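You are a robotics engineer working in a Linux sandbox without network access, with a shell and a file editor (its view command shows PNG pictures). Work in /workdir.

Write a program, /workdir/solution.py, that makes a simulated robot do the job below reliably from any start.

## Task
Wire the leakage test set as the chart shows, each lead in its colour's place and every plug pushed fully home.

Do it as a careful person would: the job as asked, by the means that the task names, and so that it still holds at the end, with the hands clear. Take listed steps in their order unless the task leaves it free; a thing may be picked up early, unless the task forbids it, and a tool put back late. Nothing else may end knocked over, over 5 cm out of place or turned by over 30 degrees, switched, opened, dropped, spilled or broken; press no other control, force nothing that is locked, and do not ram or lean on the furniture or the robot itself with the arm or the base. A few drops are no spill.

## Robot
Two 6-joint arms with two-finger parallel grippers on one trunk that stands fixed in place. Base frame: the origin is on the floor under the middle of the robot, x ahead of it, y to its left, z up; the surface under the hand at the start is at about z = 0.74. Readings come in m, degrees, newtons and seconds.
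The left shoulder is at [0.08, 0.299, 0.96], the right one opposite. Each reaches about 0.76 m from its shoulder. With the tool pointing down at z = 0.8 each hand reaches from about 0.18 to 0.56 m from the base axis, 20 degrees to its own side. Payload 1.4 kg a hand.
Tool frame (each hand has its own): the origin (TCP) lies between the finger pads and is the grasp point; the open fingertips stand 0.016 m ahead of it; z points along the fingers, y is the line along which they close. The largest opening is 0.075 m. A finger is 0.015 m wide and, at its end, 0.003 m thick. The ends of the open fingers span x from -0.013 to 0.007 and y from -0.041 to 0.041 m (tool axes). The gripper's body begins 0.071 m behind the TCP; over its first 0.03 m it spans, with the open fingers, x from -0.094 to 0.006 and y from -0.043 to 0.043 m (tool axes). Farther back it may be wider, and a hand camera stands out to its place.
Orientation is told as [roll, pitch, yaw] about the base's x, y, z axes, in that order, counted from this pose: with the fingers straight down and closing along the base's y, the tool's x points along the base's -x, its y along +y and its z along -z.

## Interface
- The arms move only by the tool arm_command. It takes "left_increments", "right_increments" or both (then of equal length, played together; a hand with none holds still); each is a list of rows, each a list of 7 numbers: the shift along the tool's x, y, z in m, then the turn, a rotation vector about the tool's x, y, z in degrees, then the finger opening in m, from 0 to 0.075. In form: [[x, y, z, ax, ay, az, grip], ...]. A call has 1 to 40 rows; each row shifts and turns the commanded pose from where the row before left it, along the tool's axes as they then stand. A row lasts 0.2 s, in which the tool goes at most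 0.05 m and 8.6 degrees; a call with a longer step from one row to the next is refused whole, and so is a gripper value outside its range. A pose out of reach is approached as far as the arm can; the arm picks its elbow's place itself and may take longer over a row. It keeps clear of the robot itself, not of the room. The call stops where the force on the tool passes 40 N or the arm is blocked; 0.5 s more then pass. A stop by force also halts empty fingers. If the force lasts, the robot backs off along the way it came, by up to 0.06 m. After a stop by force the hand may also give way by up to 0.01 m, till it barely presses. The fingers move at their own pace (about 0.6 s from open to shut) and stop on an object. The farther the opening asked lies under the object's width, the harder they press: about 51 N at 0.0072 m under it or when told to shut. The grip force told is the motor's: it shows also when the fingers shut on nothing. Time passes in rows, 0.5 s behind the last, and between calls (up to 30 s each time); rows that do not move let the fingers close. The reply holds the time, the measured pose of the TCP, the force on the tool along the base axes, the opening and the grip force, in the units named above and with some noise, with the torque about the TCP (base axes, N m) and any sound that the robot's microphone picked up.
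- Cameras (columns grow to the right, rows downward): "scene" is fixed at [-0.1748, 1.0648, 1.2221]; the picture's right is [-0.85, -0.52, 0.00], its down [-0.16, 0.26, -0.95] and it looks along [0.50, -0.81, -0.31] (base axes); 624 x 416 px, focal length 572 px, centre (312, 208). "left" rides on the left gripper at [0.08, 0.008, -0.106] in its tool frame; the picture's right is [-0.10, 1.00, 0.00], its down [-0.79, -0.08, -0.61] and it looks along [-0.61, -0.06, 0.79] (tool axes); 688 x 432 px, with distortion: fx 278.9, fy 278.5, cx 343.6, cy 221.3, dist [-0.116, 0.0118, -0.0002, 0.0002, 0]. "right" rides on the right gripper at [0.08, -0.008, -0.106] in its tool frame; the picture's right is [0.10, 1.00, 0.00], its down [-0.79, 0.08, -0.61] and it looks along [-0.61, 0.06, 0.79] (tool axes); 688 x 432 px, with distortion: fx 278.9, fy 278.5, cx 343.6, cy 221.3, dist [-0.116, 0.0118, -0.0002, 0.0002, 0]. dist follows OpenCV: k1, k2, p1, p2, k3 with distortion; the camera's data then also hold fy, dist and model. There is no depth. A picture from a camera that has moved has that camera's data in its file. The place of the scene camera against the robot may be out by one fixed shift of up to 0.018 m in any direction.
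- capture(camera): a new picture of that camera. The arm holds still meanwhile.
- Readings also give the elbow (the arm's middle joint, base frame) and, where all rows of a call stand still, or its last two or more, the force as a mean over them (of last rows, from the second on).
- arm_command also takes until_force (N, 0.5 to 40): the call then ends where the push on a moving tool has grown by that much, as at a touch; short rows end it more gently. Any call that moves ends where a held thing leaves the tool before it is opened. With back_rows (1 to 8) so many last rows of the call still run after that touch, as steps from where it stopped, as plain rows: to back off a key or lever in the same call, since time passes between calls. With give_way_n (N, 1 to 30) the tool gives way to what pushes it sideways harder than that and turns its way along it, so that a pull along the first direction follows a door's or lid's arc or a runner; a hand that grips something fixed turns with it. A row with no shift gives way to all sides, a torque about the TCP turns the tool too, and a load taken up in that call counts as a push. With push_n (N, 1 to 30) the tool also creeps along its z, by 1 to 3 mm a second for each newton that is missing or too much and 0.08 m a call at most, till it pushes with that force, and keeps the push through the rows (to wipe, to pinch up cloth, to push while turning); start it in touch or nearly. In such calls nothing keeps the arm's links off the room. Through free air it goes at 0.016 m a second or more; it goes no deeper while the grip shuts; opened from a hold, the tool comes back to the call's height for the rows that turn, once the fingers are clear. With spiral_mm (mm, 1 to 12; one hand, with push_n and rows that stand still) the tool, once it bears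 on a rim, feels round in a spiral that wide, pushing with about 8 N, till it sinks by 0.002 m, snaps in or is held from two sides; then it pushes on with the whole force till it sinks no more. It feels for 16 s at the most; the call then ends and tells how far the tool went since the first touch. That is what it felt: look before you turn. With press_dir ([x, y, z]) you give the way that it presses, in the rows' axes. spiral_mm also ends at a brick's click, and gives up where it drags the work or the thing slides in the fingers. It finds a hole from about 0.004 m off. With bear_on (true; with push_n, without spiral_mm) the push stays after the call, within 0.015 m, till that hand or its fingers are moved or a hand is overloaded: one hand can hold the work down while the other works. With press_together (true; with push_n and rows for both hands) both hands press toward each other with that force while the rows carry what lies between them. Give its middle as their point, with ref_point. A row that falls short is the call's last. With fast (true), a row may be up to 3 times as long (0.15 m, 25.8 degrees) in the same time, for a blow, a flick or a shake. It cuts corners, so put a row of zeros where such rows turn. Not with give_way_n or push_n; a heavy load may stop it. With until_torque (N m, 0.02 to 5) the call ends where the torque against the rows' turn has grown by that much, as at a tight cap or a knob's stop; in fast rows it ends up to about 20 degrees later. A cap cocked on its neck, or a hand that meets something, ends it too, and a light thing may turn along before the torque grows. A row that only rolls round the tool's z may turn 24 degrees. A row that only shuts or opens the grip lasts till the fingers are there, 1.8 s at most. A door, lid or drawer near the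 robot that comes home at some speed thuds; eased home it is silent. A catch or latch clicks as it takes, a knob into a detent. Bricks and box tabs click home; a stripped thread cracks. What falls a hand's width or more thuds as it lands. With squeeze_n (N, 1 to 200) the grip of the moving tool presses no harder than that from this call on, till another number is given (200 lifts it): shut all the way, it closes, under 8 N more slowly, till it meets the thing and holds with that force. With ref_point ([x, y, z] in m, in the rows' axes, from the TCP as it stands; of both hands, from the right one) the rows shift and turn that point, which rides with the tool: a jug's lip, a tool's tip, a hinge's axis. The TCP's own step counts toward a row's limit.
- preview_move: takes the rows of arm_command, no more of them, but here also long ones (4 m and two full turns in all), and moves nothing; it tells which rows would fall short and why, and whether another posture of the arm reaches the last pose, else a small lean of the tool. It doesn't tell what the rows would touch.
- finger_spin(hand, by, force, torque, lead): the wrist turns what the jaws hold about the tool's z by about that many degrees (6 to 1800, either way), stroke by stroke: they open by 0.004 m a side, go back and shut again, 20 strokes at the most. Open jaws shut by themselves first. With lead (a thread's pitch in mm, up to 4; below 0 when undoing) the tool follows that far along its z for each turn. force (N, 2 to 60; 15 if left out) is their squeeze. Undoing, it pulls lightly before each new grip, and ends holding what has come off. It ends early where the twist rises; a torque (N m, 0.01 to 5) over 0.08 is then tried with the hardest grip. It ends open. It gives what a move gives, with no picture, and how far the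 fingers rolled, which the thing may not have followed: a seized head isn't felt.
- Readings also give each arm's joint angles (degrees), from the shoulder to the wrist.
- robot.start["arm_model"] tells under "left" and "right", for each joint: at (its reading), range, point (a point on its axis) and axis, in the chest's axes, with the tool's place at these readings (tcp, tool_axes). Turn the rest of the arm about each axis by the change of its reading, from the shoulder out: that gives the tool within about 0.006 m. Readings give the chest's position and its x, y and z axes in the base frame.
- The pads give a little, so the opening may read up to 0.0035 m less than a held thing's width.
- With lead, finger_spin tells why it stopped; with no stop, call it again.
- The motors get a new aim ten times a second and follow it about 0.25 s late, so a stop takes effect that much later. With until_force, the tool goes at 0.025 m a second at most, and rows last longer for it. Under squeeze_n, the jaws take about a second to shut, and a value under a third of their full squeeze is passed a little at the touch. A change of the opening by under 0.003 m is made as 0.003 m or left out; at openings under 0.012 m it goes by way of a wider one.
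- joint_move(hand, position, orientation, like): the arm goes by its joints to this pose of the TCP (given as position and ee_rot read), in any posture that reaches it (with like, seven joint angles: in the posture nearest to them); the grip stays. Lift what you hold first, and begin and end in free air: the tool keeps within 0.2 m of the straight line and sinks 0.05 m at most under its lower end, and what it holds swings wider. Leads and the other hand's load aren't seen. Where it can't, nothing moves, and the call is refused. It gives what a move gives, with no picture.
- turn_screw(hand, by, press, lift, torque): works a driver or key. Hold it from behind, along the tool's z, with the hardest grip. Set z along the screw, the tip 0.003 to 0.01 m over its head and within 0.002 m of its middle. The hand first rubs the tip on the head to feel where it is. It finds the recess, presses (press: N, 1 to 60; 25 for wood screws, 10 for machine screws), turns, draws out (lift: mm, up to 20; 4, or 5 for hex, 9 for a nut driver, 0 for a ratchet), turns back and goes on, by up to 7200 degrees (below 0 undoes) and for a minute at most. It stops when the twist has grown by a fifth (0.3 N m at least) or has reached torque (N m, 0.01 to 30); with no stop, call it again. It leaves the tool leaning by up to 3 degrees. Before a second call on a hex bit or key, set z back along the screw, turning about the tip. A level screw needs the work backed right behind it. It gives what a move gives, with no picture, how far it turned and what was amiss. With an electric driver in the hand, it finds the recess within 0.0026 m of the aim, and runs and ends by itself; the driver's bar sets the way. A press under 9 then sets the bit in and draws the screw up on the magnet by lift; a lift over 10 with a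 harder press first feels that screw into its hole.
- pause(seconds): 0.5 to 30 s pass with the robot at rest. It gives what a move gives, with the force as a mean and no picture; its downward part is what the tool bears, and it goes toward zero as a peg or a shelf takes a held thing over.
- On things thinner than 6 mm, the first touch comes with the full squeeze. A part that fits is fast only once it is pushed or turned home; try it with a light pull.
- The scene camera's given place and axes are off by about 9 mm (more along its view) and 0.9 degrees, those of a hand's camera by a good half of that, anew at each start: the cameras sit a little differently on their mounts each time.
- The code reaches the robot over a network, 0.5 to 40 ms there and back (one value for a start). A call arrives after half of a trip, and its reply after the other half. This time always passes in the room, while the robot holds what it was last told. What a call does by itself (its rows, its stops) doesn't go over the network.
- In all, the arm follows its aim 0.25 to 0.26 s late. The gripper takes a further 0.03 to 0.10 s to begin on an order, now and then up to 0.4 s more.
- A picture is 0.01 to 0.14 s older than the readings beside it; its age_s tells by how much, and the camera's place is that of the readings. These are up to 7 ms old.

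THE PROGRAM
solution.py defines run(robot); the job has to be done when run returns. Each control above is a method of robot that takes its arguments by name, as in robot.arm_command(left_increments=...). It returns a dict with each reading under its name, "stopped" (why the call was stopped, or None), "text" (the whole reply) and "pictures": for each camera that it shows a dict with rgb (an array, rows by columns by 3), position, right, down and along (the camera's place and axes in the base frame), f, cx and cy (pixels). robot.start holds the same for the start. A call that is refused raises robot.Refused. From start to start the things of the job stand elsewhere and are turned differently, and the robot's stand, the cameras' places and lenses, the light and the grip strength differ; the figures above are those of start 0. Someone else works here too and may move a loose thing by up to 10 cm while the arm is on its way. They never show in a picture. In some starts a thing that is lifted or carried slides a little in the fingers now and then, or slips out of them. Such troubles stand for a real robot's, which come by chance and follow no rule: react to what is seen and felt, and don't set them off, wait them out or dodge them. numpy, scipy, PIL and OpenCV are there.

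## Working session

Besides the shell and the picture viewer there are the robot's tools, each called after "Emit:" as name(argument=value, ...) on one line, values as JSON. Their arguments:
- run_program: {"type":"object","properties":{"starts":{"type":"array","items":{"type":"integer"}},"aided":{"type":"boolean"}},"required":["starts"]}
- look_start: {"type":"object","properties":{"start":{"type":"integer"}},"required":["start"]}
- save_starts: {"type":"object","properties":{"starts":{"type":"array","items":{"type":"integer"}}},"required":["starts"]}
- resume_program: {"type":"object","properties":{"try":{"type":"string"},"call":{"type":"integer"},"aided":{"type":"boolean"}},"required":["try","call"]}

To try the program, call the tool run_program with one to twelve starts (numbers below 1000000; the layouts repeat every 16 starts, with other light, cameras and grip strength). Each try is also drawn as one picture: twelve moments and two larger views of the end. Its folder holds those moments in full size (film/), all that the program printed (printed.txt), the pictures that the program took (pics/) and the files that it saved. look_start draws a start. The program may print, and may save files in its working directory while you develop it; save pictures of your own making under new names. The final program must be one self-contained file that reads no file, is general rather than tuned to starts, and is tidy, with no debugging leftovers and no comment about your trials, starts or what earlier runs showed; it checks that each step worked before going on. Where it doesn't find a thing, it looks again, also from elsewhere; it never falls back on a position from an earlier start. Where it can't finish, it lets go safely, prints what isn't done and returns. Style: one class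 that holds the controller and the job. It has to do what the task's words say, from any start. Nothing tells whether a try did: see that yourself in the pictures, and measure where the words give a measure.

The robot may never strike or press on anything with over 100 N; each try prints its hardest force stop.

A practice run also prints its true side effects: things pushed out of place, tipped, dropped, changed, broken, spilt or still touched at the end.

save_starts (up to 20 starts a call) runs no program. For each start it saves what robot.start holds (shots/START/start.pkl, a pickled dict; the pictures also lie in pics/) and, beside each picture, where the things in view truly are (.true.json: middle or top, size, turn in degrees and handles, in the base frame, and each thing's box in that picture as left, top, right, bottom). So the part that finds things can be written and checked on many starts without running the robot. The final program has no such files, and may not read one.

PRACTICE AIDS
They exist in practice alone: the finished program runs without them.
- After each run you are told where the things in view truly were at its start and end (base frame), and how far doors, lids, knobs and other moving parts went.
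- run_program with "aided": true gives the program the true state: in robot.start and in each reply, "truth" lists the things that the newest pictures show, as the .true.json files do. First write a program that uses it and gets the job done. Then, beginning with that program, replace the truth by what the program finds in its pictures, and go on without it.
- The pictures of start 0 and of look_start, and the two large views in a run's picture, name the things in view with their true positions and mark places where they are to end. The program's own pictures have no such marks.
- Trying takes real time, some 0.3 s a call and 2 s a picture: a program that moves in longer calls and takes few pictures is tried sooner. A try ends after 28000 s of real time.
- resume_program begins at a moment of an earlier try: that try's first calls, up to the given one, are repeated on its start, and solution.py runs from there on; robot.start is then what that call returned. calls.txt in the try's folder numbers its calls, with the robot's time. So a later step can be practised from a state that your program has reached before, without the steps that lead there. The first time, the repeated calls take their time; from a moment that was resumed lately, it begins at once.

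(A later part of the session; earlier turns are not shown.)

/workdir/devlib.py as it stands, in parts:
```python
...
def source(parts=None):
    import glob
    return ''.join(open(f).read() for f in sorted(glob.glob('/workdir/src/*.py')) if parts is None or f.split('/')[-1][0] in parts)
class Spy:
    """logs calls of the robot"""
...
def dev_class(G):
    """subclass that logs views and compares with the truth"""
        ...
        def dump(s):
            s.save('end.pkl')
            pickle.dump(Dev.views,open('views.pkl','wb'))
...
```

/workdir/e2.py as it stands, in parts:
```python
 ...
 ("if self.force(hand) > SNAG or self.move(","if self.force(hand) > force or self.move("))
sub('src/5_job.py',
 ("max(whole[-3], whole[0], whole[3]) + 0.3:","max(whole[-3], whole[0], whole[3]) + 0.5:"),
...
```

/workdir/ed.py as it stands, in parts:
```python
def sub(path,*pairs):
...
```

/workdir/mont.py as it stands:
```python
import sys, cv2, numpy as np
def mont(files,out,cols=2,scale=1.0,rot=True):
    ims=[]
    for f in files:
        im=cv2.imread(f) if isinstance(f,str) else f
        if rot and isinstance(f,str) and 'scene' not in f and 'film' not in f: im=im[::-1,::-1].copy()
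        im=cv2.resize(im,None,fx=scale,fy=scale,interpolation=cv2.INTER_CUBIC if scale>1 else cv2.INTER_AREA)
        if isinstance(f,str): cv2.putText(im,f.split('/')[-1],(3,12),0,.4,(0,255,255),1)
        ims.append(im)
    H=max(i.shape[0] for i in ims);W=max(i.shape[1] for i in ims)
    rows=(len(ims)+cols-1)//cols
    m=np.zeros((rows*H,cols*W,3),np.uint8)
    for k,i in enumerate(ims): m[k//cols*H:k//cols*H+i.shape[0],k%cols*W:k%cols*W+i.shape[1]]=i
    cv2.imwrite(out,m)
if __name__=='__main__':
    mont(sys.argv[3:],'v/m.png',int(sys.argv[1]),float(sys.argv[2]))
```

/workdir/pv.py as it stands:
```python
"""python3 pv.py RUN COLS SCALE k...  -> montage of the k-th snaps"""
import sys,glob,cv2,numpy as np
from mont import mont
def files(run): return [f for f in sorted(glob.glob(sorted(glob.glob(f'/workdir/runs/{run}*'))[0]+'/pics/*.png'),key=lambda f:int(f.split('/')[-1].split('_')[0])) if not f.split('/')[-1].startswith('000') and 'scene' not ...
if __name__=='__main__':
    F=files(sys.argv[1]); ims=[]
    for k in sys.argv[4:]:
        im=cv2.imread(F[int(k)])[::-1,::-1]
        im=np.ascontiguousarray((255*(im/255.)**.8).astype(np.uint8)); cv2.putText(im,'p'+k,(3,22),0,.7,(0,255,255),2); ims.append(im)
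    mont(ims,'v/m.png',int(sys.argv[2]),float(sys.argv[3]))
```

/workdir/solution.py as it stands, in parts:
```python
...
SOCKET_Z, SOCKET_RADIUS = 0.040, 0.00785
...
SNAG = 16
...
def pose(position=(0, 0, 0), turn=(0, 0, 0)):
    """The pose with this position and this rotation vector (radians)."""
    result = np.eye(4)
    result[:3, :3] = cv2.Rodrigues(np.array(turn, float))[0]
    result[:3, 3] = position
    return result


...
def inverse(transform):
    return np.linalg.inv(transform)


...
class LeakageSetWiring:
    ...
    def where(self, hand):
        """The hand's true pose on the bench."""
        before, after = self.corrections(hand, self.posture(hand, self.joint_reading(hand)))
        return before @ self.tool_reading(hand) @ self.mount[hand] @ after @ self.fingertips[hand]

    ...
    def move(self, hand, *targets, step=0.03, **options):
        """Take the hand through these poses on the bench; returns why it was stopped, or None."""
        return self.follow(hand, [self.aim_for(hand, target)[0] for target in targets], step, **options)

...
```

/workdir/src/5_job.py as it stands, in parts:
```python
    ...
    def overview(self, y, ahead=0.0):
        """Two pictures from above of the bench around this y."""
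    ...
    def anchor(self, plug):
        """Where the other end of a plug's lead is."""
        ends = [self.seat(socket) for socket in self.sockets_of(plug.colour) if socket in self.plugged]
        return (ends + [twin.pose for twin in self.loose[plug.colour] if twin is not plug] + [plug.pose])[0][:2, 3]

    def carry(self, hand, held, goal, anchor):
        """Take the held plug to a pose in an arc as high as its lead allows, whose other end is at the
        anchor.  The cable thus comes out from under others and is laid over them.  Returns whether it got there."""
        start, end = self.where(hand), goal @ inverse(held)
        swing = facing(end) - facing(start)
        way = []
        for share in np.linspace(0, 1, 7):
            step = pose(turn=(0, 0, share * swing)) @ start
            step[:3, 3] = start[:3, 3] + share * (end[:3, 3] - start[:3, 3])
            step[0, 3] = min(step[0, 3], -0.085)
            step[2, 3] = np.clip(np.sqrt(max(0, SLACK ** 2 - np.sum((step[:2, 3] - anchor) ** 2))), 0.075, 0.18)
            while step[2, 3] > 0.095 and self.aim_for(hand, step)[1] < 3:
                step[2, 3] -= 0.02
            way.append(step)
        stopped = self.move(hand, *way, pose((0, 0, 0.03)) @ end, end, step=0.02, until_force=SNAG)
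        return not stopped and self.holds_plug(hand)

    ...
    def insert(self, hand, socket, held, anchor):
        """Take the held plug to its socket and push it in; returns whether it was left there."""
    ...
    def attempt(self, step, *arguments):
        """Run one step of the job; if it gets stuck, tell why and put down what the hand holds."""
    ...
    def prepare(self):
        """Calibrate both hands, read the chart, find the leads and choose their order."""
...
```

View /workdir/v/m.png

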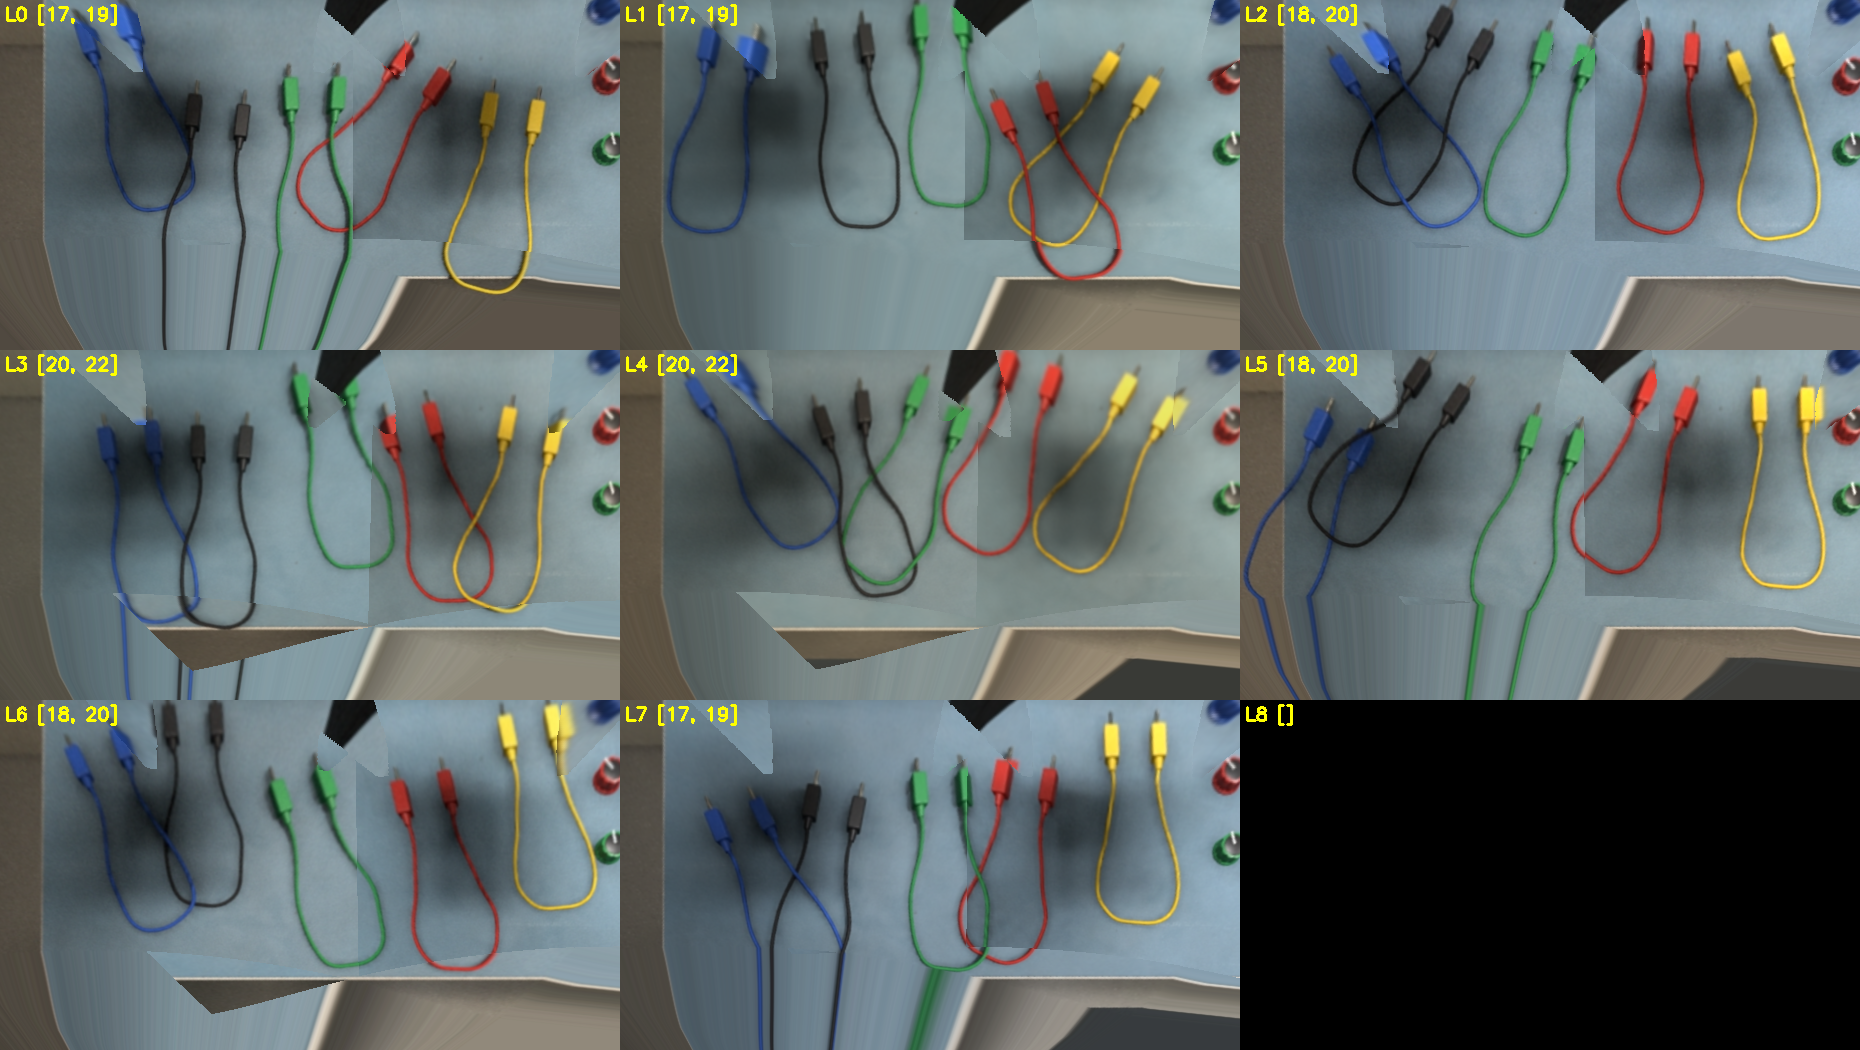

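View /workdir/runs/023_start103/film.png

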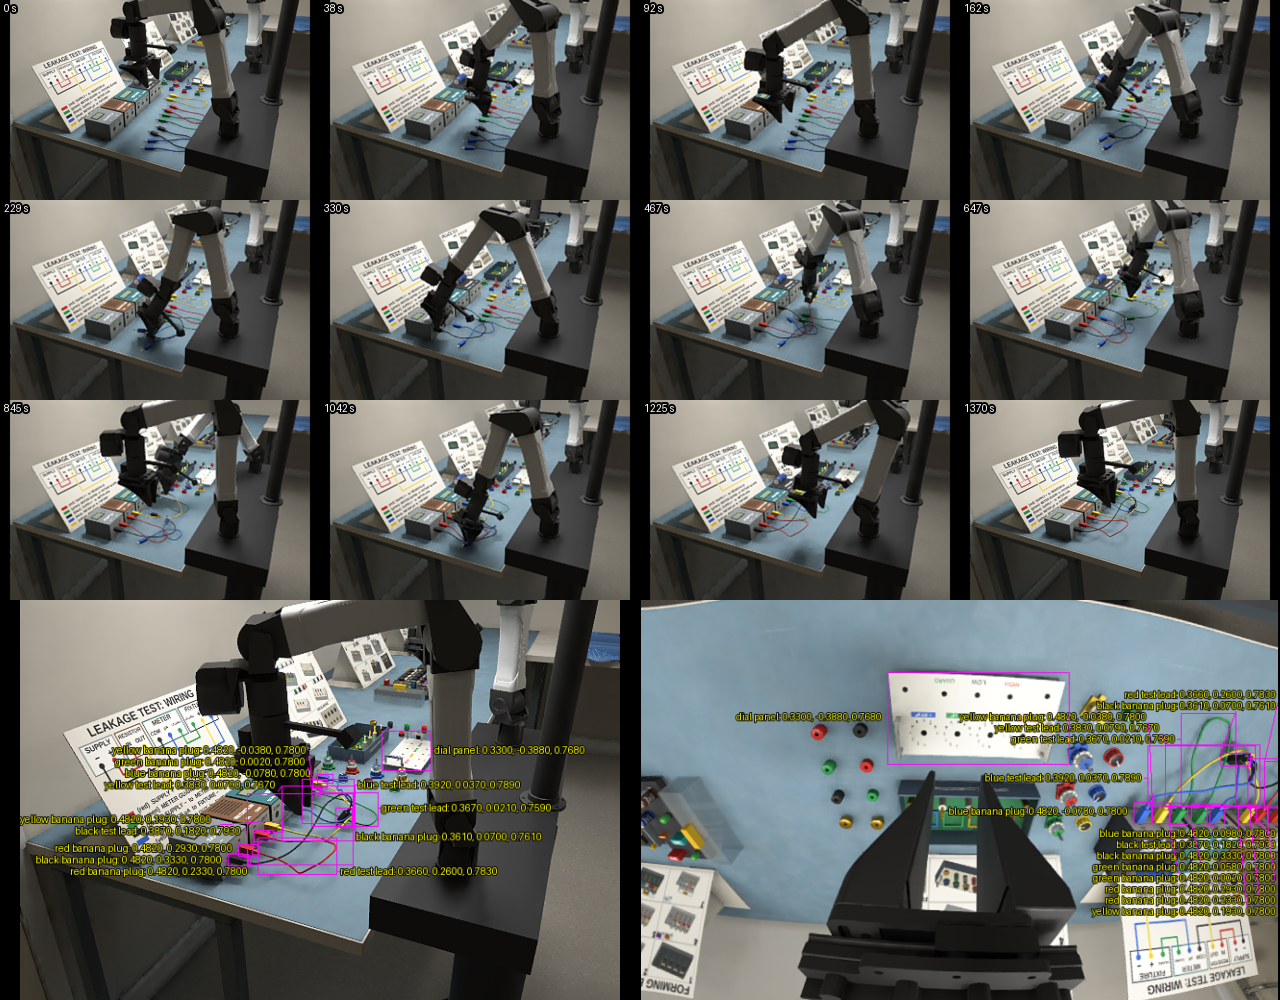

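```bash
cd /workdir; ls runs | grep -E "start(7|23|103)$"; for r in $(ls runs | grep -E "start(7|23)$"); do echo == $r; grep -vE "^   " runs/$r/printed.txt | grep -E "^(black|red|green|yellow|blue|A step|Not|\[|real| *faulty)" | tr -s ' ' | tr '\n' ';'; echo; done; cat lg.sh; cat sm.py
```

```text
014_start7
015_start23
015_start7
023_start103
== 014_start7
['black', 'red', 'red', 'yellow', 'black', 'blue', 'green', 'green', 'yellow', 'blue'] 50;red 1 left 0 28 True;red 2 left 0 28 True;green 7 left 0 28 True;green 6 right 0 28 True;yellow 3 left 0 28 True;yellow 8 right 0 28 True;blue 5 left 0 28 True;blue 9 left 0 28 True;black 0 left -30 28 True;black 4 left -15 28 True;black 0 left -15 28 True;real 2282.7217724323273 172.646140805;
== 015_start23
['black', 'red', 'red', 'yellow', 'black', 'blue', 'green', 'green', 'yellow', 'blue'] 46;red 1 left 0 28 True;red 2 left 0 28 True;green 7 left 0 28 True;green 6 right 0 28 True;yellow 3 left 0 28 True;yellow 8 right 0 28 True;blue 5 left 0 28 True;blue 9 left 0 28 True;black 4 left -30 28 True;black 0 left -15 28 True;real 1750 84 200;
== 015_start7
['black', 'red', 'red', 'yellow', 'black', 'blue', 'green', 'green', 'yellow', 'blue'] 48;red 1 left 0 28 True;red 2 left 0 28 True;green 7 left 0 28 True;green 6 right 0 28 True;yellow 3 left 0 28 True;yellow 8 right 0 28 True;blue 5 left 0 28 True;blue 9 left 0 28 True;blue 9 left 0 28 True;blue 9 left 0 28 True;blue 9 left 0 28 True;blue 9 left 0 28 True;black 4 left 0 28 True;black 0 left 0 28 True;blue 9 left 180 28 False;blue 9 left 30 28 True;blue 9 left 0 28 True;real 1800 75 245;
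grep -v "^ *$" runs/$1*/printed.txt | grep -v "extra.*snap" | sed -e 's/np.float64//g' -e 's/  */ /g' -e 's/\[ /[/g' | cut -c1-${2:-200}
"""compact summary of runs: python3 sm.py PREFIX"""
import sys,glob,re,numpy as np
for d in sorted(glob.glob('/workdir/runs/'+sys.argv[1]+'*')):
    print('==',d.split('/')[-1]); out=''
    for l in open(d+'/printed.txt'):
        l=re.sub(r'\s+',' ',l).replace('[ ','[').strip(); w=l.split()
        if not w: continue
        err=re.search(r'err \[(.*?)\] (\S+) tilt (\S+)',l); e=[float(x) for x in err.group(1).split()] if err else None
        q=re.search(r' q(\S+)',l); n=re.search(r' n(\d+) p(\d+)',l); h=re.search(r' h(\S+) p',l)
        if w[0] in('red','green','yellow','blue','black'): print(out) if out else 0; out='%s %s %s t%s/%s%s'%(w[0],w[1],w[2][0],w[3],w[4],'' if w[5]=='True' else ' VIA')
        elif w[0]=='hover': out+=' n%s p%s h%s q%.2f'%(n.group(1),n.group(2),h.group(1),float(q.group(1)))+(' ERR%s'%e if e and np.linalg.norm(e)>3 else '')+(' tilt'+err.group(3) if err and abs(float(err.group(3))-90)>2 else '')
        elif w[0]=='shut': g=float(re.search(r'gap(\S+)',l).group(1)); out+=' GAP%.0f'%g if abs(g-13.2)>1.2 else ''
        elif w[0]=='hidden': out+=' HID'+'/'.join(w[1:]) if float(w[1])>.08 or float(w[2])>.25 or float(w[3])<.45 else ''
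        elif w[0]=='slide': out+=' SL%s/%s'%(w[1],w[2]) if abs(float(w[1]))>2 or float(w[2])>.15 else ''
        elif w[0]=='laid': out+=' laid'+re.search(r'\[.*?\]',l).group(0)
        elif w[0]=='[short]': out+=' SHORT'+w[1]
        elif w[0]=='near': last=e
        elif w[0]=='stand': last=None
        elif w[0]=='press':
            k=re.findall(r'(\d+)/\S+?:(\S+?)\(',l); out+=' |%s F%s/%d d%s%s'%(' '.join('%.0f'%x for x in last) if last else '',k[-1][0],len(k),k[-1][1],'' if w[-1]=='True' else ' NOSNAP'); last=None
        elif w[0]=='out':
            s,o=max(eval(l[l.index('['):])); out+=' OUT%s:%.2f/%.1f'%(w[1],s,o*1e3) if s<.7 or o>.001 else ''
        elif w[0]=='[stop]': out+=' STOP%s(%s)'%(w[1],' '.join(w[8:])[-28:])
        elif w[0]=='found': 
            if e and np.linalg.norm(e)>6 and float(q.group(1))>.5: out+=' FALSE:%s p%s q%.2f'%(w[1],n.group(2),float(q.group(1)))
        elif w[0] in('first','flat','way','seen','lifted','in','[extra]'): 
            if w[0]=='[extra]' and 'snap' not in l: out+=' '+l[8:60]
        else: print(out) if out else 0; out=l[:200]
    print(out)
```

```bash
cd /workdir; head -c 1500 runs/023_start103/calls.txt; ls runs/023_start103/pics | wc -l; ls runs/023_start103/film; cat runs/023_start103/printed.txt
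```

```text
1 1.9 s arm_command
2 2.9 s arm_command
3 5.4 s arm_command
4 5.5 s capture
5 7.8 s arm_command
6 7.8 s capture
7 10.2 s arm_command
8 10.3 s capture
9 13.1 s arm_command
10 13.1 s capture
11 15.3 s arm_command
12 15.3 s capture
13 17.7 s arm_command
14 17.8 s capture
15 19.9 s arm_command
16 19.9 s capture
17 24.9 s arm_command
18 25.9 s arm_command
19 28.6 s arm_command
20 28.6 s capture
21 30.8 s arm_command
22 30.8 s capture
23 32.9 s arm_command
24 32.9 s capture
25 35.3 s arm_command
26 35.3 s capture
27 37.5 s arm_command
28 37.6 s capture
29 40.6 s arm_command
30 40.6 s capture
31 42.9 s arm_command
32 42.9 s capture
33 45.5 s arm_command
34 45.5 s capture
35 47.8 s arm_command
36 47.9 s capture
37 51.7 s arm_command
38 51.7 s capture
39 54.6 s arm_command
40 54.6 s capture
41 58.7 s arm_command
42 58.7 s capture
43 60.5 s arm_command
44 60.5 s capture
45 70.9 s arm_command
46 70.9 s capture
47 72.7 s arm_command
48 72.7 s capture
49 84.8 s arm_command
50 84.9 s capture
51 86.7 s arm_command
52 86.7 s capture
53 89.8 s arm_command
54 89.8 s capture
55 91.6 s arm_command
56 91.6 s capture
57 97.2 s arm_command
58 97.2 s capture
59 98.8 s arm_command
60 98.8 s capture
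61 100.3 s arm_command
62 101.8 s arm_command
63 103.0 s arm_command
64 104.5 s arm_command
65 105.5 s arm_command
66 106.6 s arm_command
67 106.6 s capture
68 109.2 s arm_command
69 110.4 s arm_command
70 111.5 s arm_command
71 113.1 s arm_command
72 114.8 s arm_command
73 114.9 s capture
74 116.7 s arm_c492
00_0s.png
01_38s.png
02_92s.png
03_162s.png
04_229s.png
05_330s.png
06_467s.png
07_647s.png
08_845s.png
09_1042s.png
10_1225s.png
11_1370s.png
A step did not work: a black plug lies out of reach
A step did not work: a black plug lies out of reach
A step did not work: a black plug lies out of reach
Not done: no black plug was seen fully home in socket 5 from the left.
```

```bash
cd /workdir; awk '{ if ($4=="capture") printf "%s:%s ", $1, int($2) }' runs/023_start103/calls.txt | cut -c1-1500; ls runs/023_start103/pics | head -70 | grep png | tr '\n' ' '
```

```text
4:5 6:7 8:10 10:13 12:15 14:17 16:19 20:28 22:30 24:32 26:35 28:37 30:40 32:42 34:45 36:47 38:51 40:54 42:58 44:60 46:70 48:72 50:84 52:86 54:89 56:91 58:97 60:98 67:106 73:114 75:116 77:125 79:127 81:134 83:135 89:142 91:145 93:162 102:170 104:171 120:194 122:196 124:198 126:205 128:206 146:228 148:231 150:246 160:255 167:270 169:272 171:276 173:278 175:285 177:286 185:296 187:298 189:312 191:314 193:315 206:333 208:335 210:337 212:341 214:343 216:348 218:350 227:361 233:371 235:373 237:380 239:382 241:387 243:388 251:397 253:400 255:420 257:421 272:442 274:445 276:447 278:454 280:456 287:463 289:466 291:484 294:487 307:505 309:508 311:509 313:514 315:516 317:521 319:522 326:530 328:532 330:549 335:554 349:573 351:575 353:577 355:581 357:583 368:595 370:598 376:606 378:608 380:612 382:614 384:617 386:618 402:640 404:642 406:646 408:648 416:657 418:660 420:676 424:679 439:699 441:702 443:704 445:708 447:710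 449:716 451:718 458:725 466:742 468:744 471:754 473:756 481:765 483:767 485:788 487:789 501:808 504:814 506:816 508:822 510:824 518:833 520:835 522:845 526:848 539:866 542:872 544:874 546:881 548:882 564:899 566:902 572:911 574:913 576:919 578:921 580:924 582:926 596:947 598:949 600:956 602:957 610:966 612:969 614:986 623:993 627:996 641:1016 643:1019 645:1021 647:1027 649:1028 665:1045 667:1048 669:1074 677:1094 679:1096 682:1107 684:1108 692:1117 694:1120 696:1135 706:1144 719:1162 721:1166 723:1168 725:1170 727:1172 729:1173 731:1175 733:1177 735:1180 737:1183 739:1185 
000_left.png 000_right.png 000_scene.png 005_right.png 007_right.png 009_right.png 012_right.png 014_right.png 016_right.png 019_right.png 024_left.png 027_left.png 029_left.png 031_left.png 034_left.png 036_left.png 039_left.png 041_left.png 043_left.png 046_left.png 048_left.png 051_left.png 053_left.png 056_left.png 058_left.png 061_left.png 063_left.png 065_left.png 068_left.png 071_left.png 073_left.png 081_left.png 088_left.png 091_left.png 094_left.png 
```

```bash
cd /workdir; python3 pv.py 023_start103 3 0.9 18 22 24 26 30 32 34 37 41 43 47 50
```

```text
(no output)
```

View /workdir/v/m.png

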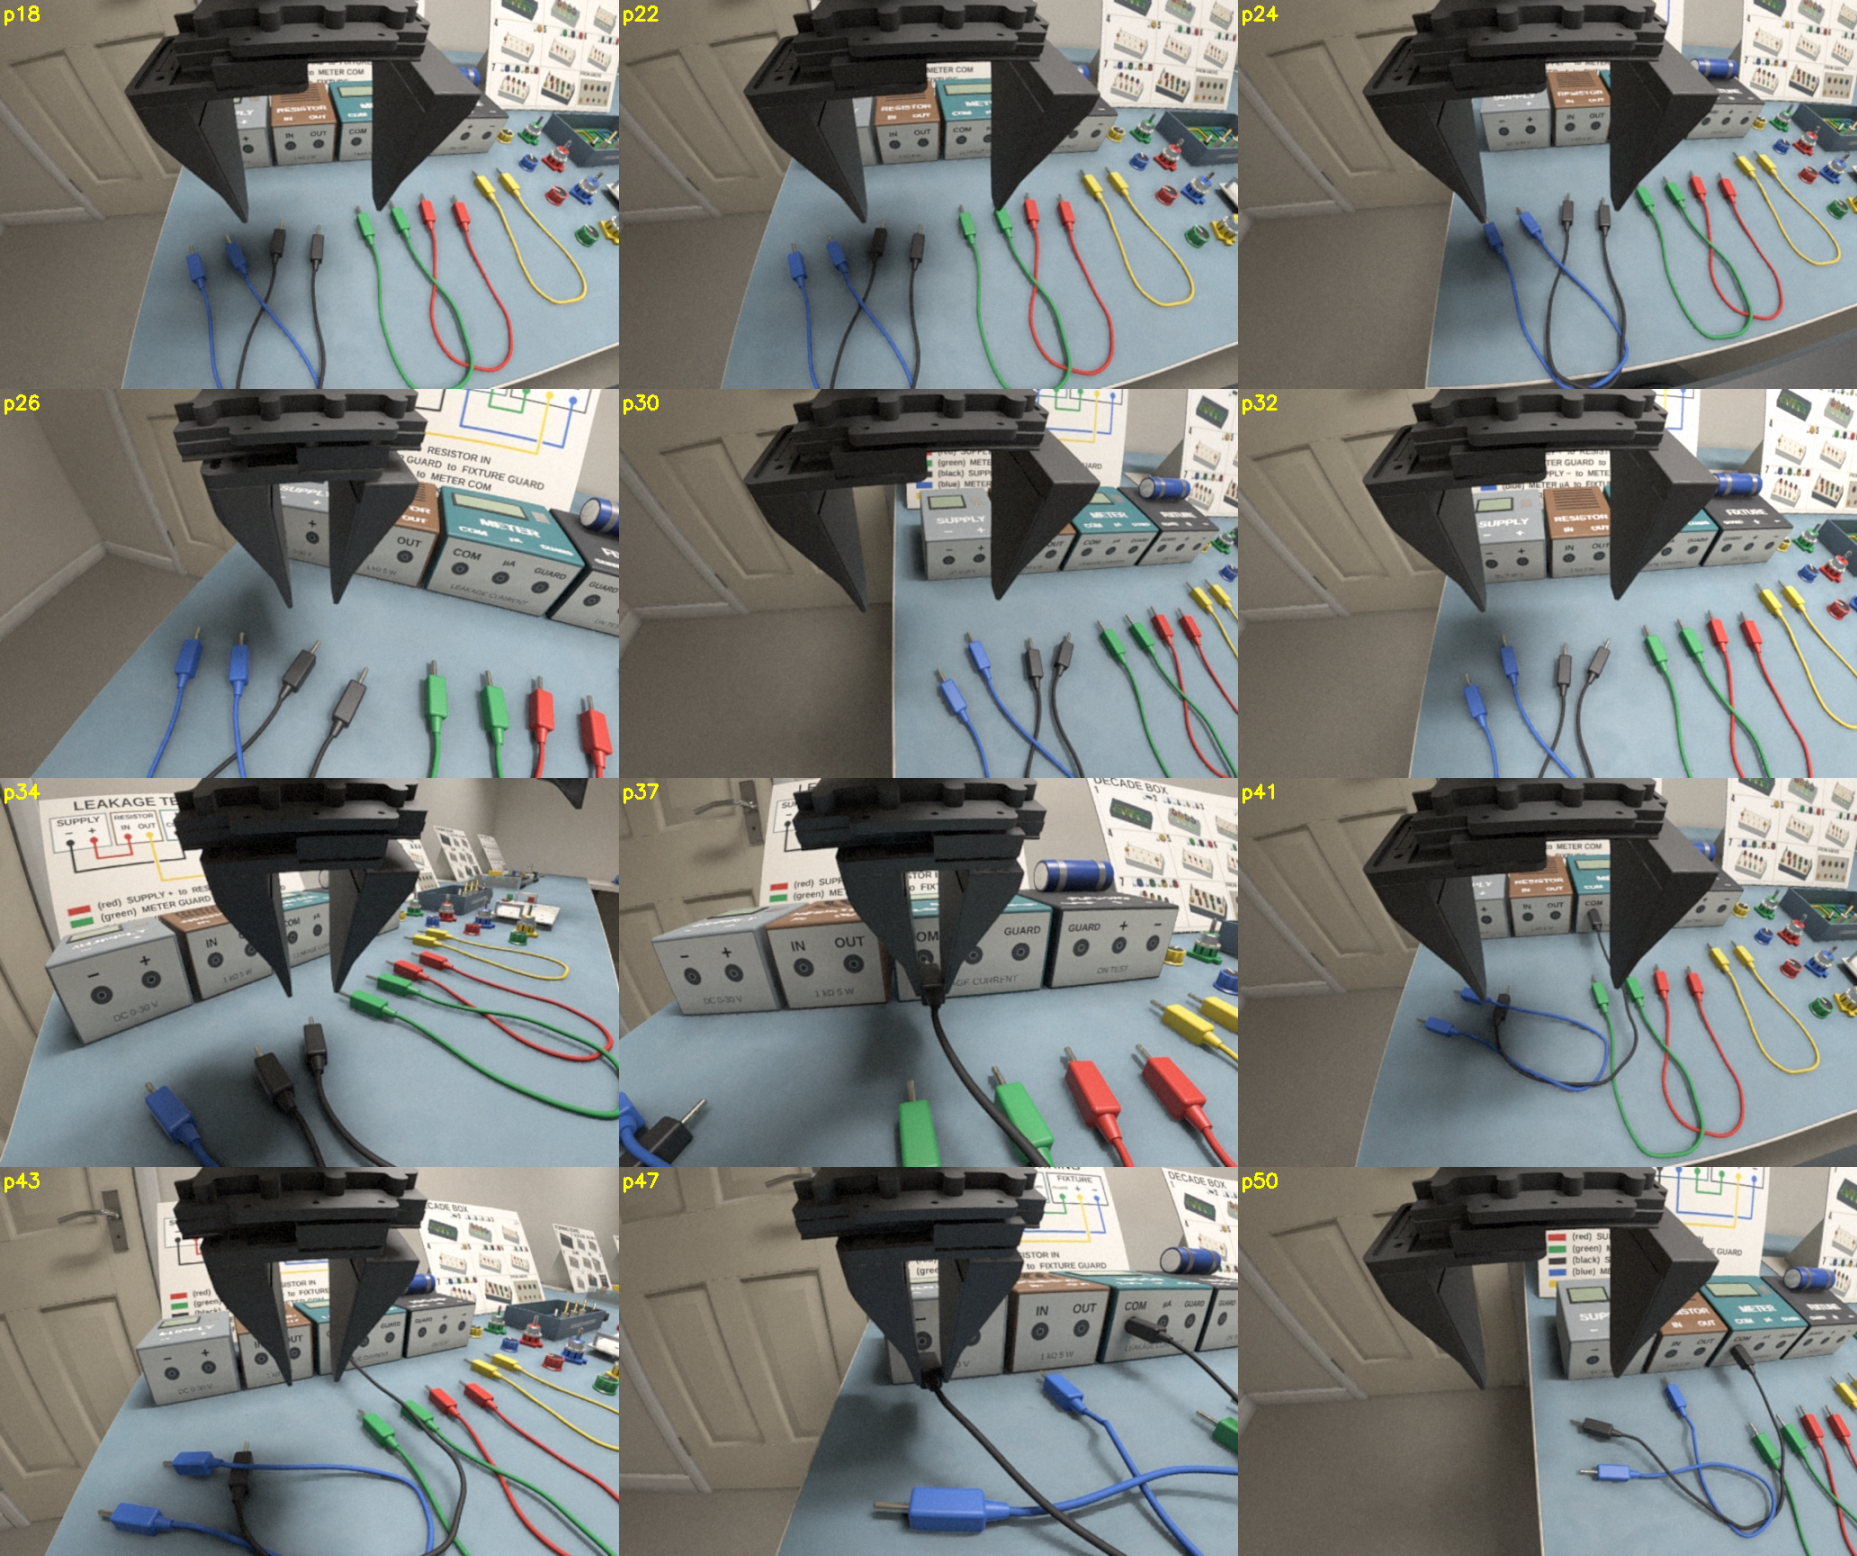

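```bash
cd /workdir; cp -r src src_023; cat ed.py; cat > e3.py <<'EOF'
from ed import sub
sub('src/5_job.py',
('''        """Take the held plug to a pose in an arc as high as its lead allows, whose other end is at the
        anchor.  The cable thus comes out from under others and is laid over them.  Returns whether it got there."""
        start, end = self.where(hand), goal @ inverse(held)
''','''        """Take the held plug to a pose in an arc as high as its lead allows, whose other end is at the anchor.
        The cable thus comes out from under the plugged leads and is laid over them.  The first lead is kept low
        instead, so that it takes no loose lead along.  Returns whether the plug got there."""
        start, end = self.where(hand), goal @ inverse(held)
        heights = (0.075, 0.18) if len(self.plugged) > 1 else (0.05, 0.05)
'''),
('''np.sum((step[:2, 3] - anchor) ** 2))), 0.075, 0.18)''','''np.sum((step[:2, 3] - anchor) ** 2))), *heights)'''),
('''        stopped = self.move(hand, *way, pose((0, 0, 0.03)) @ end, end, step=0.02, until_force=SNAG)''',
 '''        above = pose((0, 0, min(0.03, heights[1] - SOCKET_Z))) @ end
        stopped = self.move(hand, *way, above, end, step=0.02, until_force=SNAG)'''),
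)
EOF
python3 e3.py; cat > part.py <<'EOF'
import sys,traceback,time; sys.path.insert(0,'/workdir')
from devlib import *
exec(source())
def run(robot):
    t0=time.time(); r=Spy(robot); w=dev_class(globals())(r)
    try:
        w.prepare(); print(w.order); c=w.order[0]
        w.attempt(w.make_room,c); w.attempt(w.plug_in,c); w.overview(0.12)
    except Exception: traceback.print_exc(file=sys.stdout)
    w.dump(); print('real',round(time.time()-t0)); print(' '*3000)
EOF
cp part.py solution.py
```

```text
def sub(path,*pairs):
    s=open(path).read()
    for a,b in pairs:
        if isinstance(a,tuple):
            i=s.index(a[0]); j=s.index(a[1],i) if a[1] else len(s); s=s[:i]+b+s[j:]
        else:
            assert a in s,a; s=s.replace(a,b)
    open(path,'w').write(s)
```

Emit:
run_program(starts=[103,7,2,4,6,13,15], aided=true)

```text
start 103: the program ran to its end; ended at 229 s after 166 calls; force stops 0; side effects: none; picture: runs/024_start103/film.png
truly, at the start (base frame, m): blue test lead middle [0.238, 0.28, 0.744]; blue banana plug middle [0.339, 0.351, 0.747], turned -68.0 degrees; blue banana plug middle [0.35, 0.308, 0.747], turned -62.0 degrees; black test lead middle [0.242, 0.255, 0.746]; black banana plug middle [0.364, 0.254, 0.747], turned -101.0 degrees; black banana plug middle [0.352, 0.21, 0.747], turned -101.0 degrees; green test lead middle [0.26, 0.119, 0.744]; green banana plug middle [0.376, 0.151, 0.747], turned -86.0 degrees; green banana plug middle [0.379, 0.105, 0.747], turned -86.0 degrees; red test lead middle [0.267, 0.06, 0.743]; red banana plug middle [0.387, 0.063, 0.747], turned -100.0 degrees; red banana plug middle [0.379, 0.017, 0.747], turned -100.0 degrees; yellow test lead middle [0.305,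 -0.07, 0.743]; yellow banana plug middle [0.422, -0.043, 0.747], turned -88.0 degrees; yellow banana plug middle [0.423, -0.089, 0.747], turned -88.0 degrees; dial panel middle [0.33, -0.388, 0.768], turned -90.0 degrees
truly, at the end (base frame, m): blue test lead middle [0.311, 0.231, 0.744]; blue banana plug middle [0.339, 0.351, 0.747], turned 8.0 degrees; blue banana plug middle [0.376, 0.314, 0.747], turned -43.0 degrees; black test lead middle [0.374, 0.237, 0.761]; black banana plug middle [0.482, 0.333, 0.78], turned -90.0 degrees; black banana plug middle [0.482, 0.138, 0.78], turned -90.0 degrees; green test lead middle [0.26, 0.119, 0.744]; green banana plug middle [0.376, 0.151, 0.747], turned -86.0 degrees; green banana plug middle [0.379, 0.105, 0.747], turned -86.0 degrees; red test lead middle [0.267, 0.06, 0.743]; red banana plug middle [0.387, 0.063, 0.747], turned -100.0 degrees; red banana plug middle [0.379, 0.017, 0.747], turned -100.0 degrees; yellow test lead middle [0.305, -0.07, 0.743]; yellow banana plug middle [0.422, -0.043, 0.747], turned -88.0 degrees; yellow banana plug middle [0.423, -0.089, 0.747], turned -88.0 degrees; dial panel middle [0.33, -0.388, 0.768], turned -90.0 degrees

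start 7: the program ran to its end; ended at 347 s after 275 calls; force stops 0; side effects: none; picture: runs/024_start7/film.png
truly, at the start (base frame, m): blue test lead middle [0.238, 0.28, 0.744]; blue banana plug middle [0.339, 0.351, 0.747], turned -68.0 degrees; blue banana plug middle [0.35, 0.308, 0.747], turned -62.0 degrees; black test lead middle [0.242, 0.255, 0.746]; black banana plug middle [0.364, 0.254, 0.747], turned -101.0 degrees; black banana plug middle [0.352, 0.21, 0.747], turned -101.0 degrees; green test lead middle [0.26, 0.119, 0.744]; green banana plug middle [0.376, 0.151, 0.747], turned -86.0 degrees; green banana plug middle [0.379, 0.105, 0.747], turned -86.0 degrees; red test lead middle [0.267, 0.06, 0.743]; red banana plug middle [0.387, 0.063, 0.747], turned -100.0 degrees; red banana plug middle [0.379, 0.017, 0.747], turned -100.0 degrees; yellow test lead middle [0.305, -0.07, 0.743]; yellow banana plug middle [0.422, -0.043, 0.747], turned -88.0 degrees; yellow banana plug middle [0.423, -0.089, 0.747], turned -88.0 degrees; green pointer knob middle [0.31, -0.16, 0.749], turned -75.0 degrees
truly, at the end (base frame, m): blue test lead middle [0.302, 0.229, 0.745]; blue banana plug middle [0.344, 0.343, 0.747], turned 0.0 degrees; blue banana plug middle [0.373, 0.312, 0.747], turned -42.0 degrees; black test lead middle [0.374, 0.238, 0.761]; black banana plug middle [0.482, 0.333, 0.78], turned -90.0 degrees; black banana plug middle [0.482, 0.138, 0.78], turned -90.0 degrees; green test lead middle [0.26, 0.119, 0.744]; green banana plug middle [0.376, 0.151, 0.747], turned -86.0 degrees; green banana plug middle [0.379, 0.105, 0.747], turned -86.0 degrees; red test lead middle [0.267, 0.06, 0.743]; red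 banana plug middle [0.387, 0.063, 0.747], turned -100.0 degrees; red banana plug middle [0.379, 0.017, 0.747], turned -100.0 degrees; yellow test lead middle [0.305, -0.07, 0.743]; yellow banana plug middle [0.422, -0.043, 0.747], turned -88.0 degrees; yellow banana plug middle [0.423, -0.089, 0.747], turned -88.0 degrees; dial panel middle [0.33, -0.388, 0.768], turned -90.0 degrees

start 2: the program ran to its end; ended at 267 s after 193 calls; force stops 0; side effects: none; picture: runs/024_start2/film.png
truly, at the start (base frame, m): blue test lead middle [0.301, 0.216, 0.744]; blue banana plug middle [0.392, 0.296, 0.747], turned -58.0 degrees; blue banana plug middle [0.415, 0.256, 0.747], turned -59.0 degrees; black test lead middle [0.325, 0.231, 0.743]; black banana plug middle [0.439, 0.193, 0.747], turned -119.0 degrees; black banana plug middle [0.417, 0.153, 0.747], turned -120.0 degrees; green test lead middle [0.295, 0.106, 0.743]; green banana plug middle [0.415, 0.094, 0.747], turned -107.0 degrees; green banana plug middle [0.402, 0.05, 0.747], turned -107.0 degrees; red test lead middle [0.298, -0.024, 0.743]; red banana plug middle [0.417, -0.009, 0.747], turned -94.0 degrees; red banana plug middle [0.414, -0.055, 0.747], turned -94.0 degrees; yellow test lead middle [0.29, -0.142, 0.743]; yellow banana plug middle [0.395, -0.098, 0.747], turned -68.0 degrees; yellow banana plug middle [0.412, -0.14, 0.747], turned -68.0 degrees; dial panel middle [0.33, -0.438, 0.768], turned -90.0 degrees
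truly, at the end (base frame, m): blue test lead middle [0.248, 0.241, 0.743]; blue banana plug middle [0.391, 0.294, 0.747], turned -57.0 degrees; blue banana plug middle [0.306, 0.133, 0.747], turned -136.0 degrees; black test lead middle [0.374, 0.187, 0.76]; black banana plug middle [0.482, 0.283, 0.78], turned -90.0 degrees; black banana plug middle [0.482, 0.088, 0.78], turned -90.0 degrees; green test lead middle [0.278, 0.086, 0.743]; green banana plug middle [0.38, 0.06, 0.747], turned -107.0 degrees; green banana plug middle [0.399, 0.04, 0.747], turned -105.0 degrees; red test lead middle [0.298, -0.024, 0.743]; red banana plug middle [0.417, -0.009, 0.747], turned -94.0 degrees; red banana plug middle [0.414, -0.055, 0.747], turned -94.0 degrees; yellow test lead middle [0.29, -0.142, 0.743]; yellow banana plug middle [0.395, -0.098, 0.747], turned -68.0 degrees; yellow banana plug middle [0.412, -0.14, 0.747], turned -68.0 degrees; dial panel middle [0.33, -0.438, 0.768], turned -90.0 degrees

start 4: the program ran to its end; ended at 248 s after 176 calls; force stops 0; side effects: none; picture: runs/024_start4/film.png
truly, at the start (base frame, m): blue test lead middle [0.329, 0.189, 0.743]; blue banana plug middle [0.418, 0.27, 0.747], turned -58.0 degrees; blue banana plug middle [0.442, 0.231, 0.747], turned -58.0 degrees; black test lead middle [0.285, 0.097, 0.744]; black banana plug middle [0.391, 0.147, 0.747], turned -71.0 degrees; black banana plug middle [0.406, 0.106, 0.747], turned -84.0 degrees; green test lead middle [0.297, 0.074, 0.744]; green banana plug middle [0.42, 0.05, 0.747], turned -112.0 degrees; green banana plug middle [0.39, 0.009, 0.747], turned -108.0 degrees; red test lead middle [0.327, -0.027, 0.743]; red banana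 plug middle [0.446, -0.043, 0.747], turned -109.0 degrees; red banana plug middle [0.431, -0.086, 0.747], turned -109.0 degrees; yellow test lead middle [0.307, -0.122, 0.743]; yellow banana plug middle [0.421, -0.159, 0.747], turned -119.0 degrees; yellow banana plug middle [0.399, -0.199, 0.747], turned -119.0 degrees; dial panel middle [0.33, -0.488, 0.768], turned -90.0 degrees
truly, at the end (base frame, m): blue test lead middle [0.313, 0.2, 0.743]; blue banana plug middle [0.409, 0.279, 0.747], turned -60.0 degrees; blue banana plug middle [0.401, 0.257, 0.747], turned -67.0 degrees; black test lead middle [0.374, 0.134, 0.762]; black banana plug middle [0.482, 0.233, 0.78], turned -90.0 degrees; black banana plug middle [0.482, 0.038, 0.78], turned -90.0 degrees; green test lead middle [0.332, 0.099, 0.749]; green banana plug middle [0.381, 0.037, 0.747], turned -145.0 degrees; green banana plug middle [0.415, -0.01, 0.75], turned -165.0 degrees; red test lead middle [0.327, -0.027, 0.743]; red banana plug middle [0.446, -0.043, 0.747], turned -109.0 degrees; red banana plug middle [0.431, -0.086, 0.747], turned -109.0 degrees; yellow test lead middle [0.307, -0.122, 0.743]; yellow banana plug middle [0.421, -0.159, 0.747], turned -119.0 degrees; yellow banana plug middle [0.399, -0.199, 0.747], turned -119.0 degrees; dial panel middle [0.33, -0.488, 0.768], turned -90.0 degrees

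start 6: the program ran to its end; ended at 264 s after 196 calls; force stops 0; side effects: none; picture: runs/024_start6/film.png
truly, at the start (base frame, m): blue test lead middle [0.349, 0.206, 0.744]; blue banana plug middle [0.45, 0.27, 0.747], turned -66.0 degrees; blue banana plug middle [0.468, 0.227, 0.747], turned -71.0 degrees; black test lead middle [0.374, 0.146, 0.743]; black banana plug middle [0.491, 0.178, 0.747], turned -83.0 degrees; black banana plug middle [0.493, 0.133, 0.747], turned -86.0 degrees; green test lead middle [0.313, 0.013, 0.743]; green banana plug middle [0.417, 0.072, 0.747], turned -72.0 degrees; green banana plug middle [0.432, 0.028, 0.747], turned -72.0 degrees; red test lead middle [0.307, -0.102, 0.743]; red banana plug middle [0.417, -0.054, 0.747], turned -77.0 degrees; red banana plug middle [0.427, -0.098, 0.747], turned -77.0 degrees; yellow test lead middle [0.369, -0.202, 0.743]; yellow banana plug middle [0.481, -0.157, 0.747], turned -78.0 degrees; yellow banana plug middle [0.49, -0.203, 0.747], turned -79.0 degrees; dial panel middle [0.38, -0.488, 0.768], turned -90.0 degrees
truly, at the end (base frame, m): blue test lead middle [0.333, 0.218, 0.743]; blue banana plug middle [0.452, 0.271, 0.747], turned -71.0 degrees; blue banana plug middle [0.434, 0.244, 0.747], turned -72.0 degrees; black test lead middle [0.424, 0.127, 0.762]; black banana plug middle [0.532, 0.233, 0.78], turned -90.0 degrees; black banana plug middle [0.532, 0.038, 0.78], turned -90.0 degrees; green test lead middle [0.307, 0.016, 0.743]; green banana plug middle [0.397, 0.103, 0.747], turned -60.0 degrees; green banana plug middle [0.432, 0.028, 0.747], turned -72.0 degrees; red test lead middle [0.307, -0.102, 0.743]; red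 banana plug middle [0.417, -0.054, 0.747], turned -77.0 degrees; red banana plug middle [0.427, -0.098, 0.747], turned -77.0 degrees; yellow test lead middle [0.369, -0.202, 0.743]; yellow banana plug middle [0.481, -0.157, 0.747], turned -78.0 degrees; yellow banana plug middle [0.49, -0.203, 0.747], turned -79.0 degrees; dial panel middle [0.38, -0.488, 0.768], turned -90.0 degrees

start 13: the program ran to its end; ended at 210 s after 149 calls; force stops 0; side effects: none; picture: runs/024_start13/film.png
truly, at the start (base frame, m): blue test lead middle [0.241, 0.244, 0.743]; blue banana plug middle [0.36, 0.264, 0.747], turned -92.0 degrees; blue banana plug middle [0.358, 0.218, 0.747], turned -92.0 degrees; black test lead middle [0.289, 0.085, 0.743]; black banana plug middle [0.382, 0.16, 0.747], turned -63.0 degrees; black banana plug middle [0.404, 0.12, 0.747], turned -62.0 degrees; green test lead middle [0.245, 0.053, 0.744]; green banana plug middle [0.365, 0.061, 0.747], turned -90.0 degrees; green banana plug middle [0.36, 0.016, 0.747], turned -99.0 degrees; red test lead middle [0.299, -0.129, 0.748]; red banana plug middle [0.394, -0.055, 0.747], turned -62.0 degrees; red banana plug middle [0.415, -0.096, 0.747], turned -62.0 degrees; yellow test lead middle [0.239, -0.138, 0.743]; yellow banana plug middle [0.359, -0.144, 0.747], turned -104.0 degrees; yellow banana plug middle [0.348, -0.189, 0.747], turned -104.0 degrees; green pointer knob middle [0.31, -0.26, 0.749], turned -75.0 degrees
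truly, at the end (base frame, m): blue test lead middle [0.241, 0.244, 0.743]; blue banana plug middle [0.36, 0.264, 0.747], turned -92.0 degrees; blue banana plug middle [0.358, 0.218, 0.747], turned -92.0 degrees; black test lead middle [0.374, 0.135, 0.76]; black banana plug middle [0.482, 0.233, 0.78], turned -90.0 degrees; black banana plug middle [0.482, 0.038, 0.78], turned -90.0 degrees; green test lead middle [0.253, 0.043, 0.743]; green banana plug middle [0.376, 0.042, 0.747], turned -82.0 degrees; green banana plug middle [0.359, 0.016, 0.747], turned -99.0 degrees; red test lead middle [0.299, -0.129, 0.748]; red banana plug middle [0.394, -0.055, 0.747], turned -62.0 degrees; red banana plug middle [0.415, -0.096, 0.747], turned -62.0 degrees; yellow test lead middle [0.239, -0.138, 0.743]; yellow banana plug middle [0.359, -0.144, 0.747], turned -104.0 degrees; yellow banana plug middle [0.348, -0.189, 0.747], turned -104.0 degrees; dial panel middle [0.33, -0.488, 0.768], turned -90.0 degrees

start 15: the program ran to its end; ended at 622 s after 399 calls; force stops 0; side effects: none; picture: runs/024_start15/film.png
truly, at the start (base frame, m): blue test lead middle [0.287, 0.076, 0.743]; blue banana plug middle [0.391, 0.136, 0.747], turned -71.0 degrees; blue banana plug middle [0.406, 0.092, 0.747], turned -71.0 degrees; black test lead middle [0.376, 0.112, 0.744]; black banana plug middle [0.496, 0.129, 0.747], turned -96.0 degrees; black banana plug middle [0.491, 0.083, 0.747], turned -96.0 degrees; green test lead middle [0.354, 0.003, 0.743]; green banana plug middle [0.471, 0.032, 0.747], turned -87.0 degrees; green banana plug middle [0.473, -0.014, 0.747], turned -87.0 degrees; red test lead middle [0.357, -0.091, 0.743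]; red banana plug middle [0.475, -0.113, 0.747], turned -112.0 degrees; red banana plug middle [0.458, -0.156, 0.747], turned -112.0 degrees; yellow test lead middle [0.339, -0.267, 0.743]; yellow banana plug middle [0.459, -0.264, 0.747], turned -100.0 degrees; yellow banana plug middle [0.451, -0.31, 0.747], turned -100.0 degrees; green pointer knob middle [0.36, -0.36, 0.749], turned -75.0 degrees
truly, at the end (base frame, m): blue test lead middle [0.266, 0.078, 0.743]; blue banana plug middle [0.38, 0.084, 0.747], turned -98.0 degrees; blue banana plug middle [0.372, 0.116, 0.747], turned -63.0 degrees; black test lead middle [0.38, 0.193, 0.712]; black banana plug middle [0.532, 0.133, 0.78], turned -90.0 degrees; green test lead middle [0.349, 0.054, 0.743]; green banana plug middle [0.473, 0.176, 0.747], turned -44.0 degrees; green banana plug middle [0.425, -0.044, 0.747], turned -108.0 degrees; red test lead middle [0.357, -0.091, 0.743]; red banana plug middle [0.475, -0.113, 0.747], turned -112.0 degrees; red banana plug middle [0.458, -0.156, 0.747], turned -112.0 degrees; yellow test lead middle [0.339, -0.267, 0.743]; yellow banana plug middle [0.459, -0.264, 0.747], turned -100.0 degrees; yellow banana plug middle [0.451, -0.31, 0.747], turned -100.0 degrees; yellow switch deck middle [0.357, -0.419, 0.767], turned -110.0 degrees; green pointer knob middle [0.36, -0.36, 0.749], turned -75.0 degrees
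```

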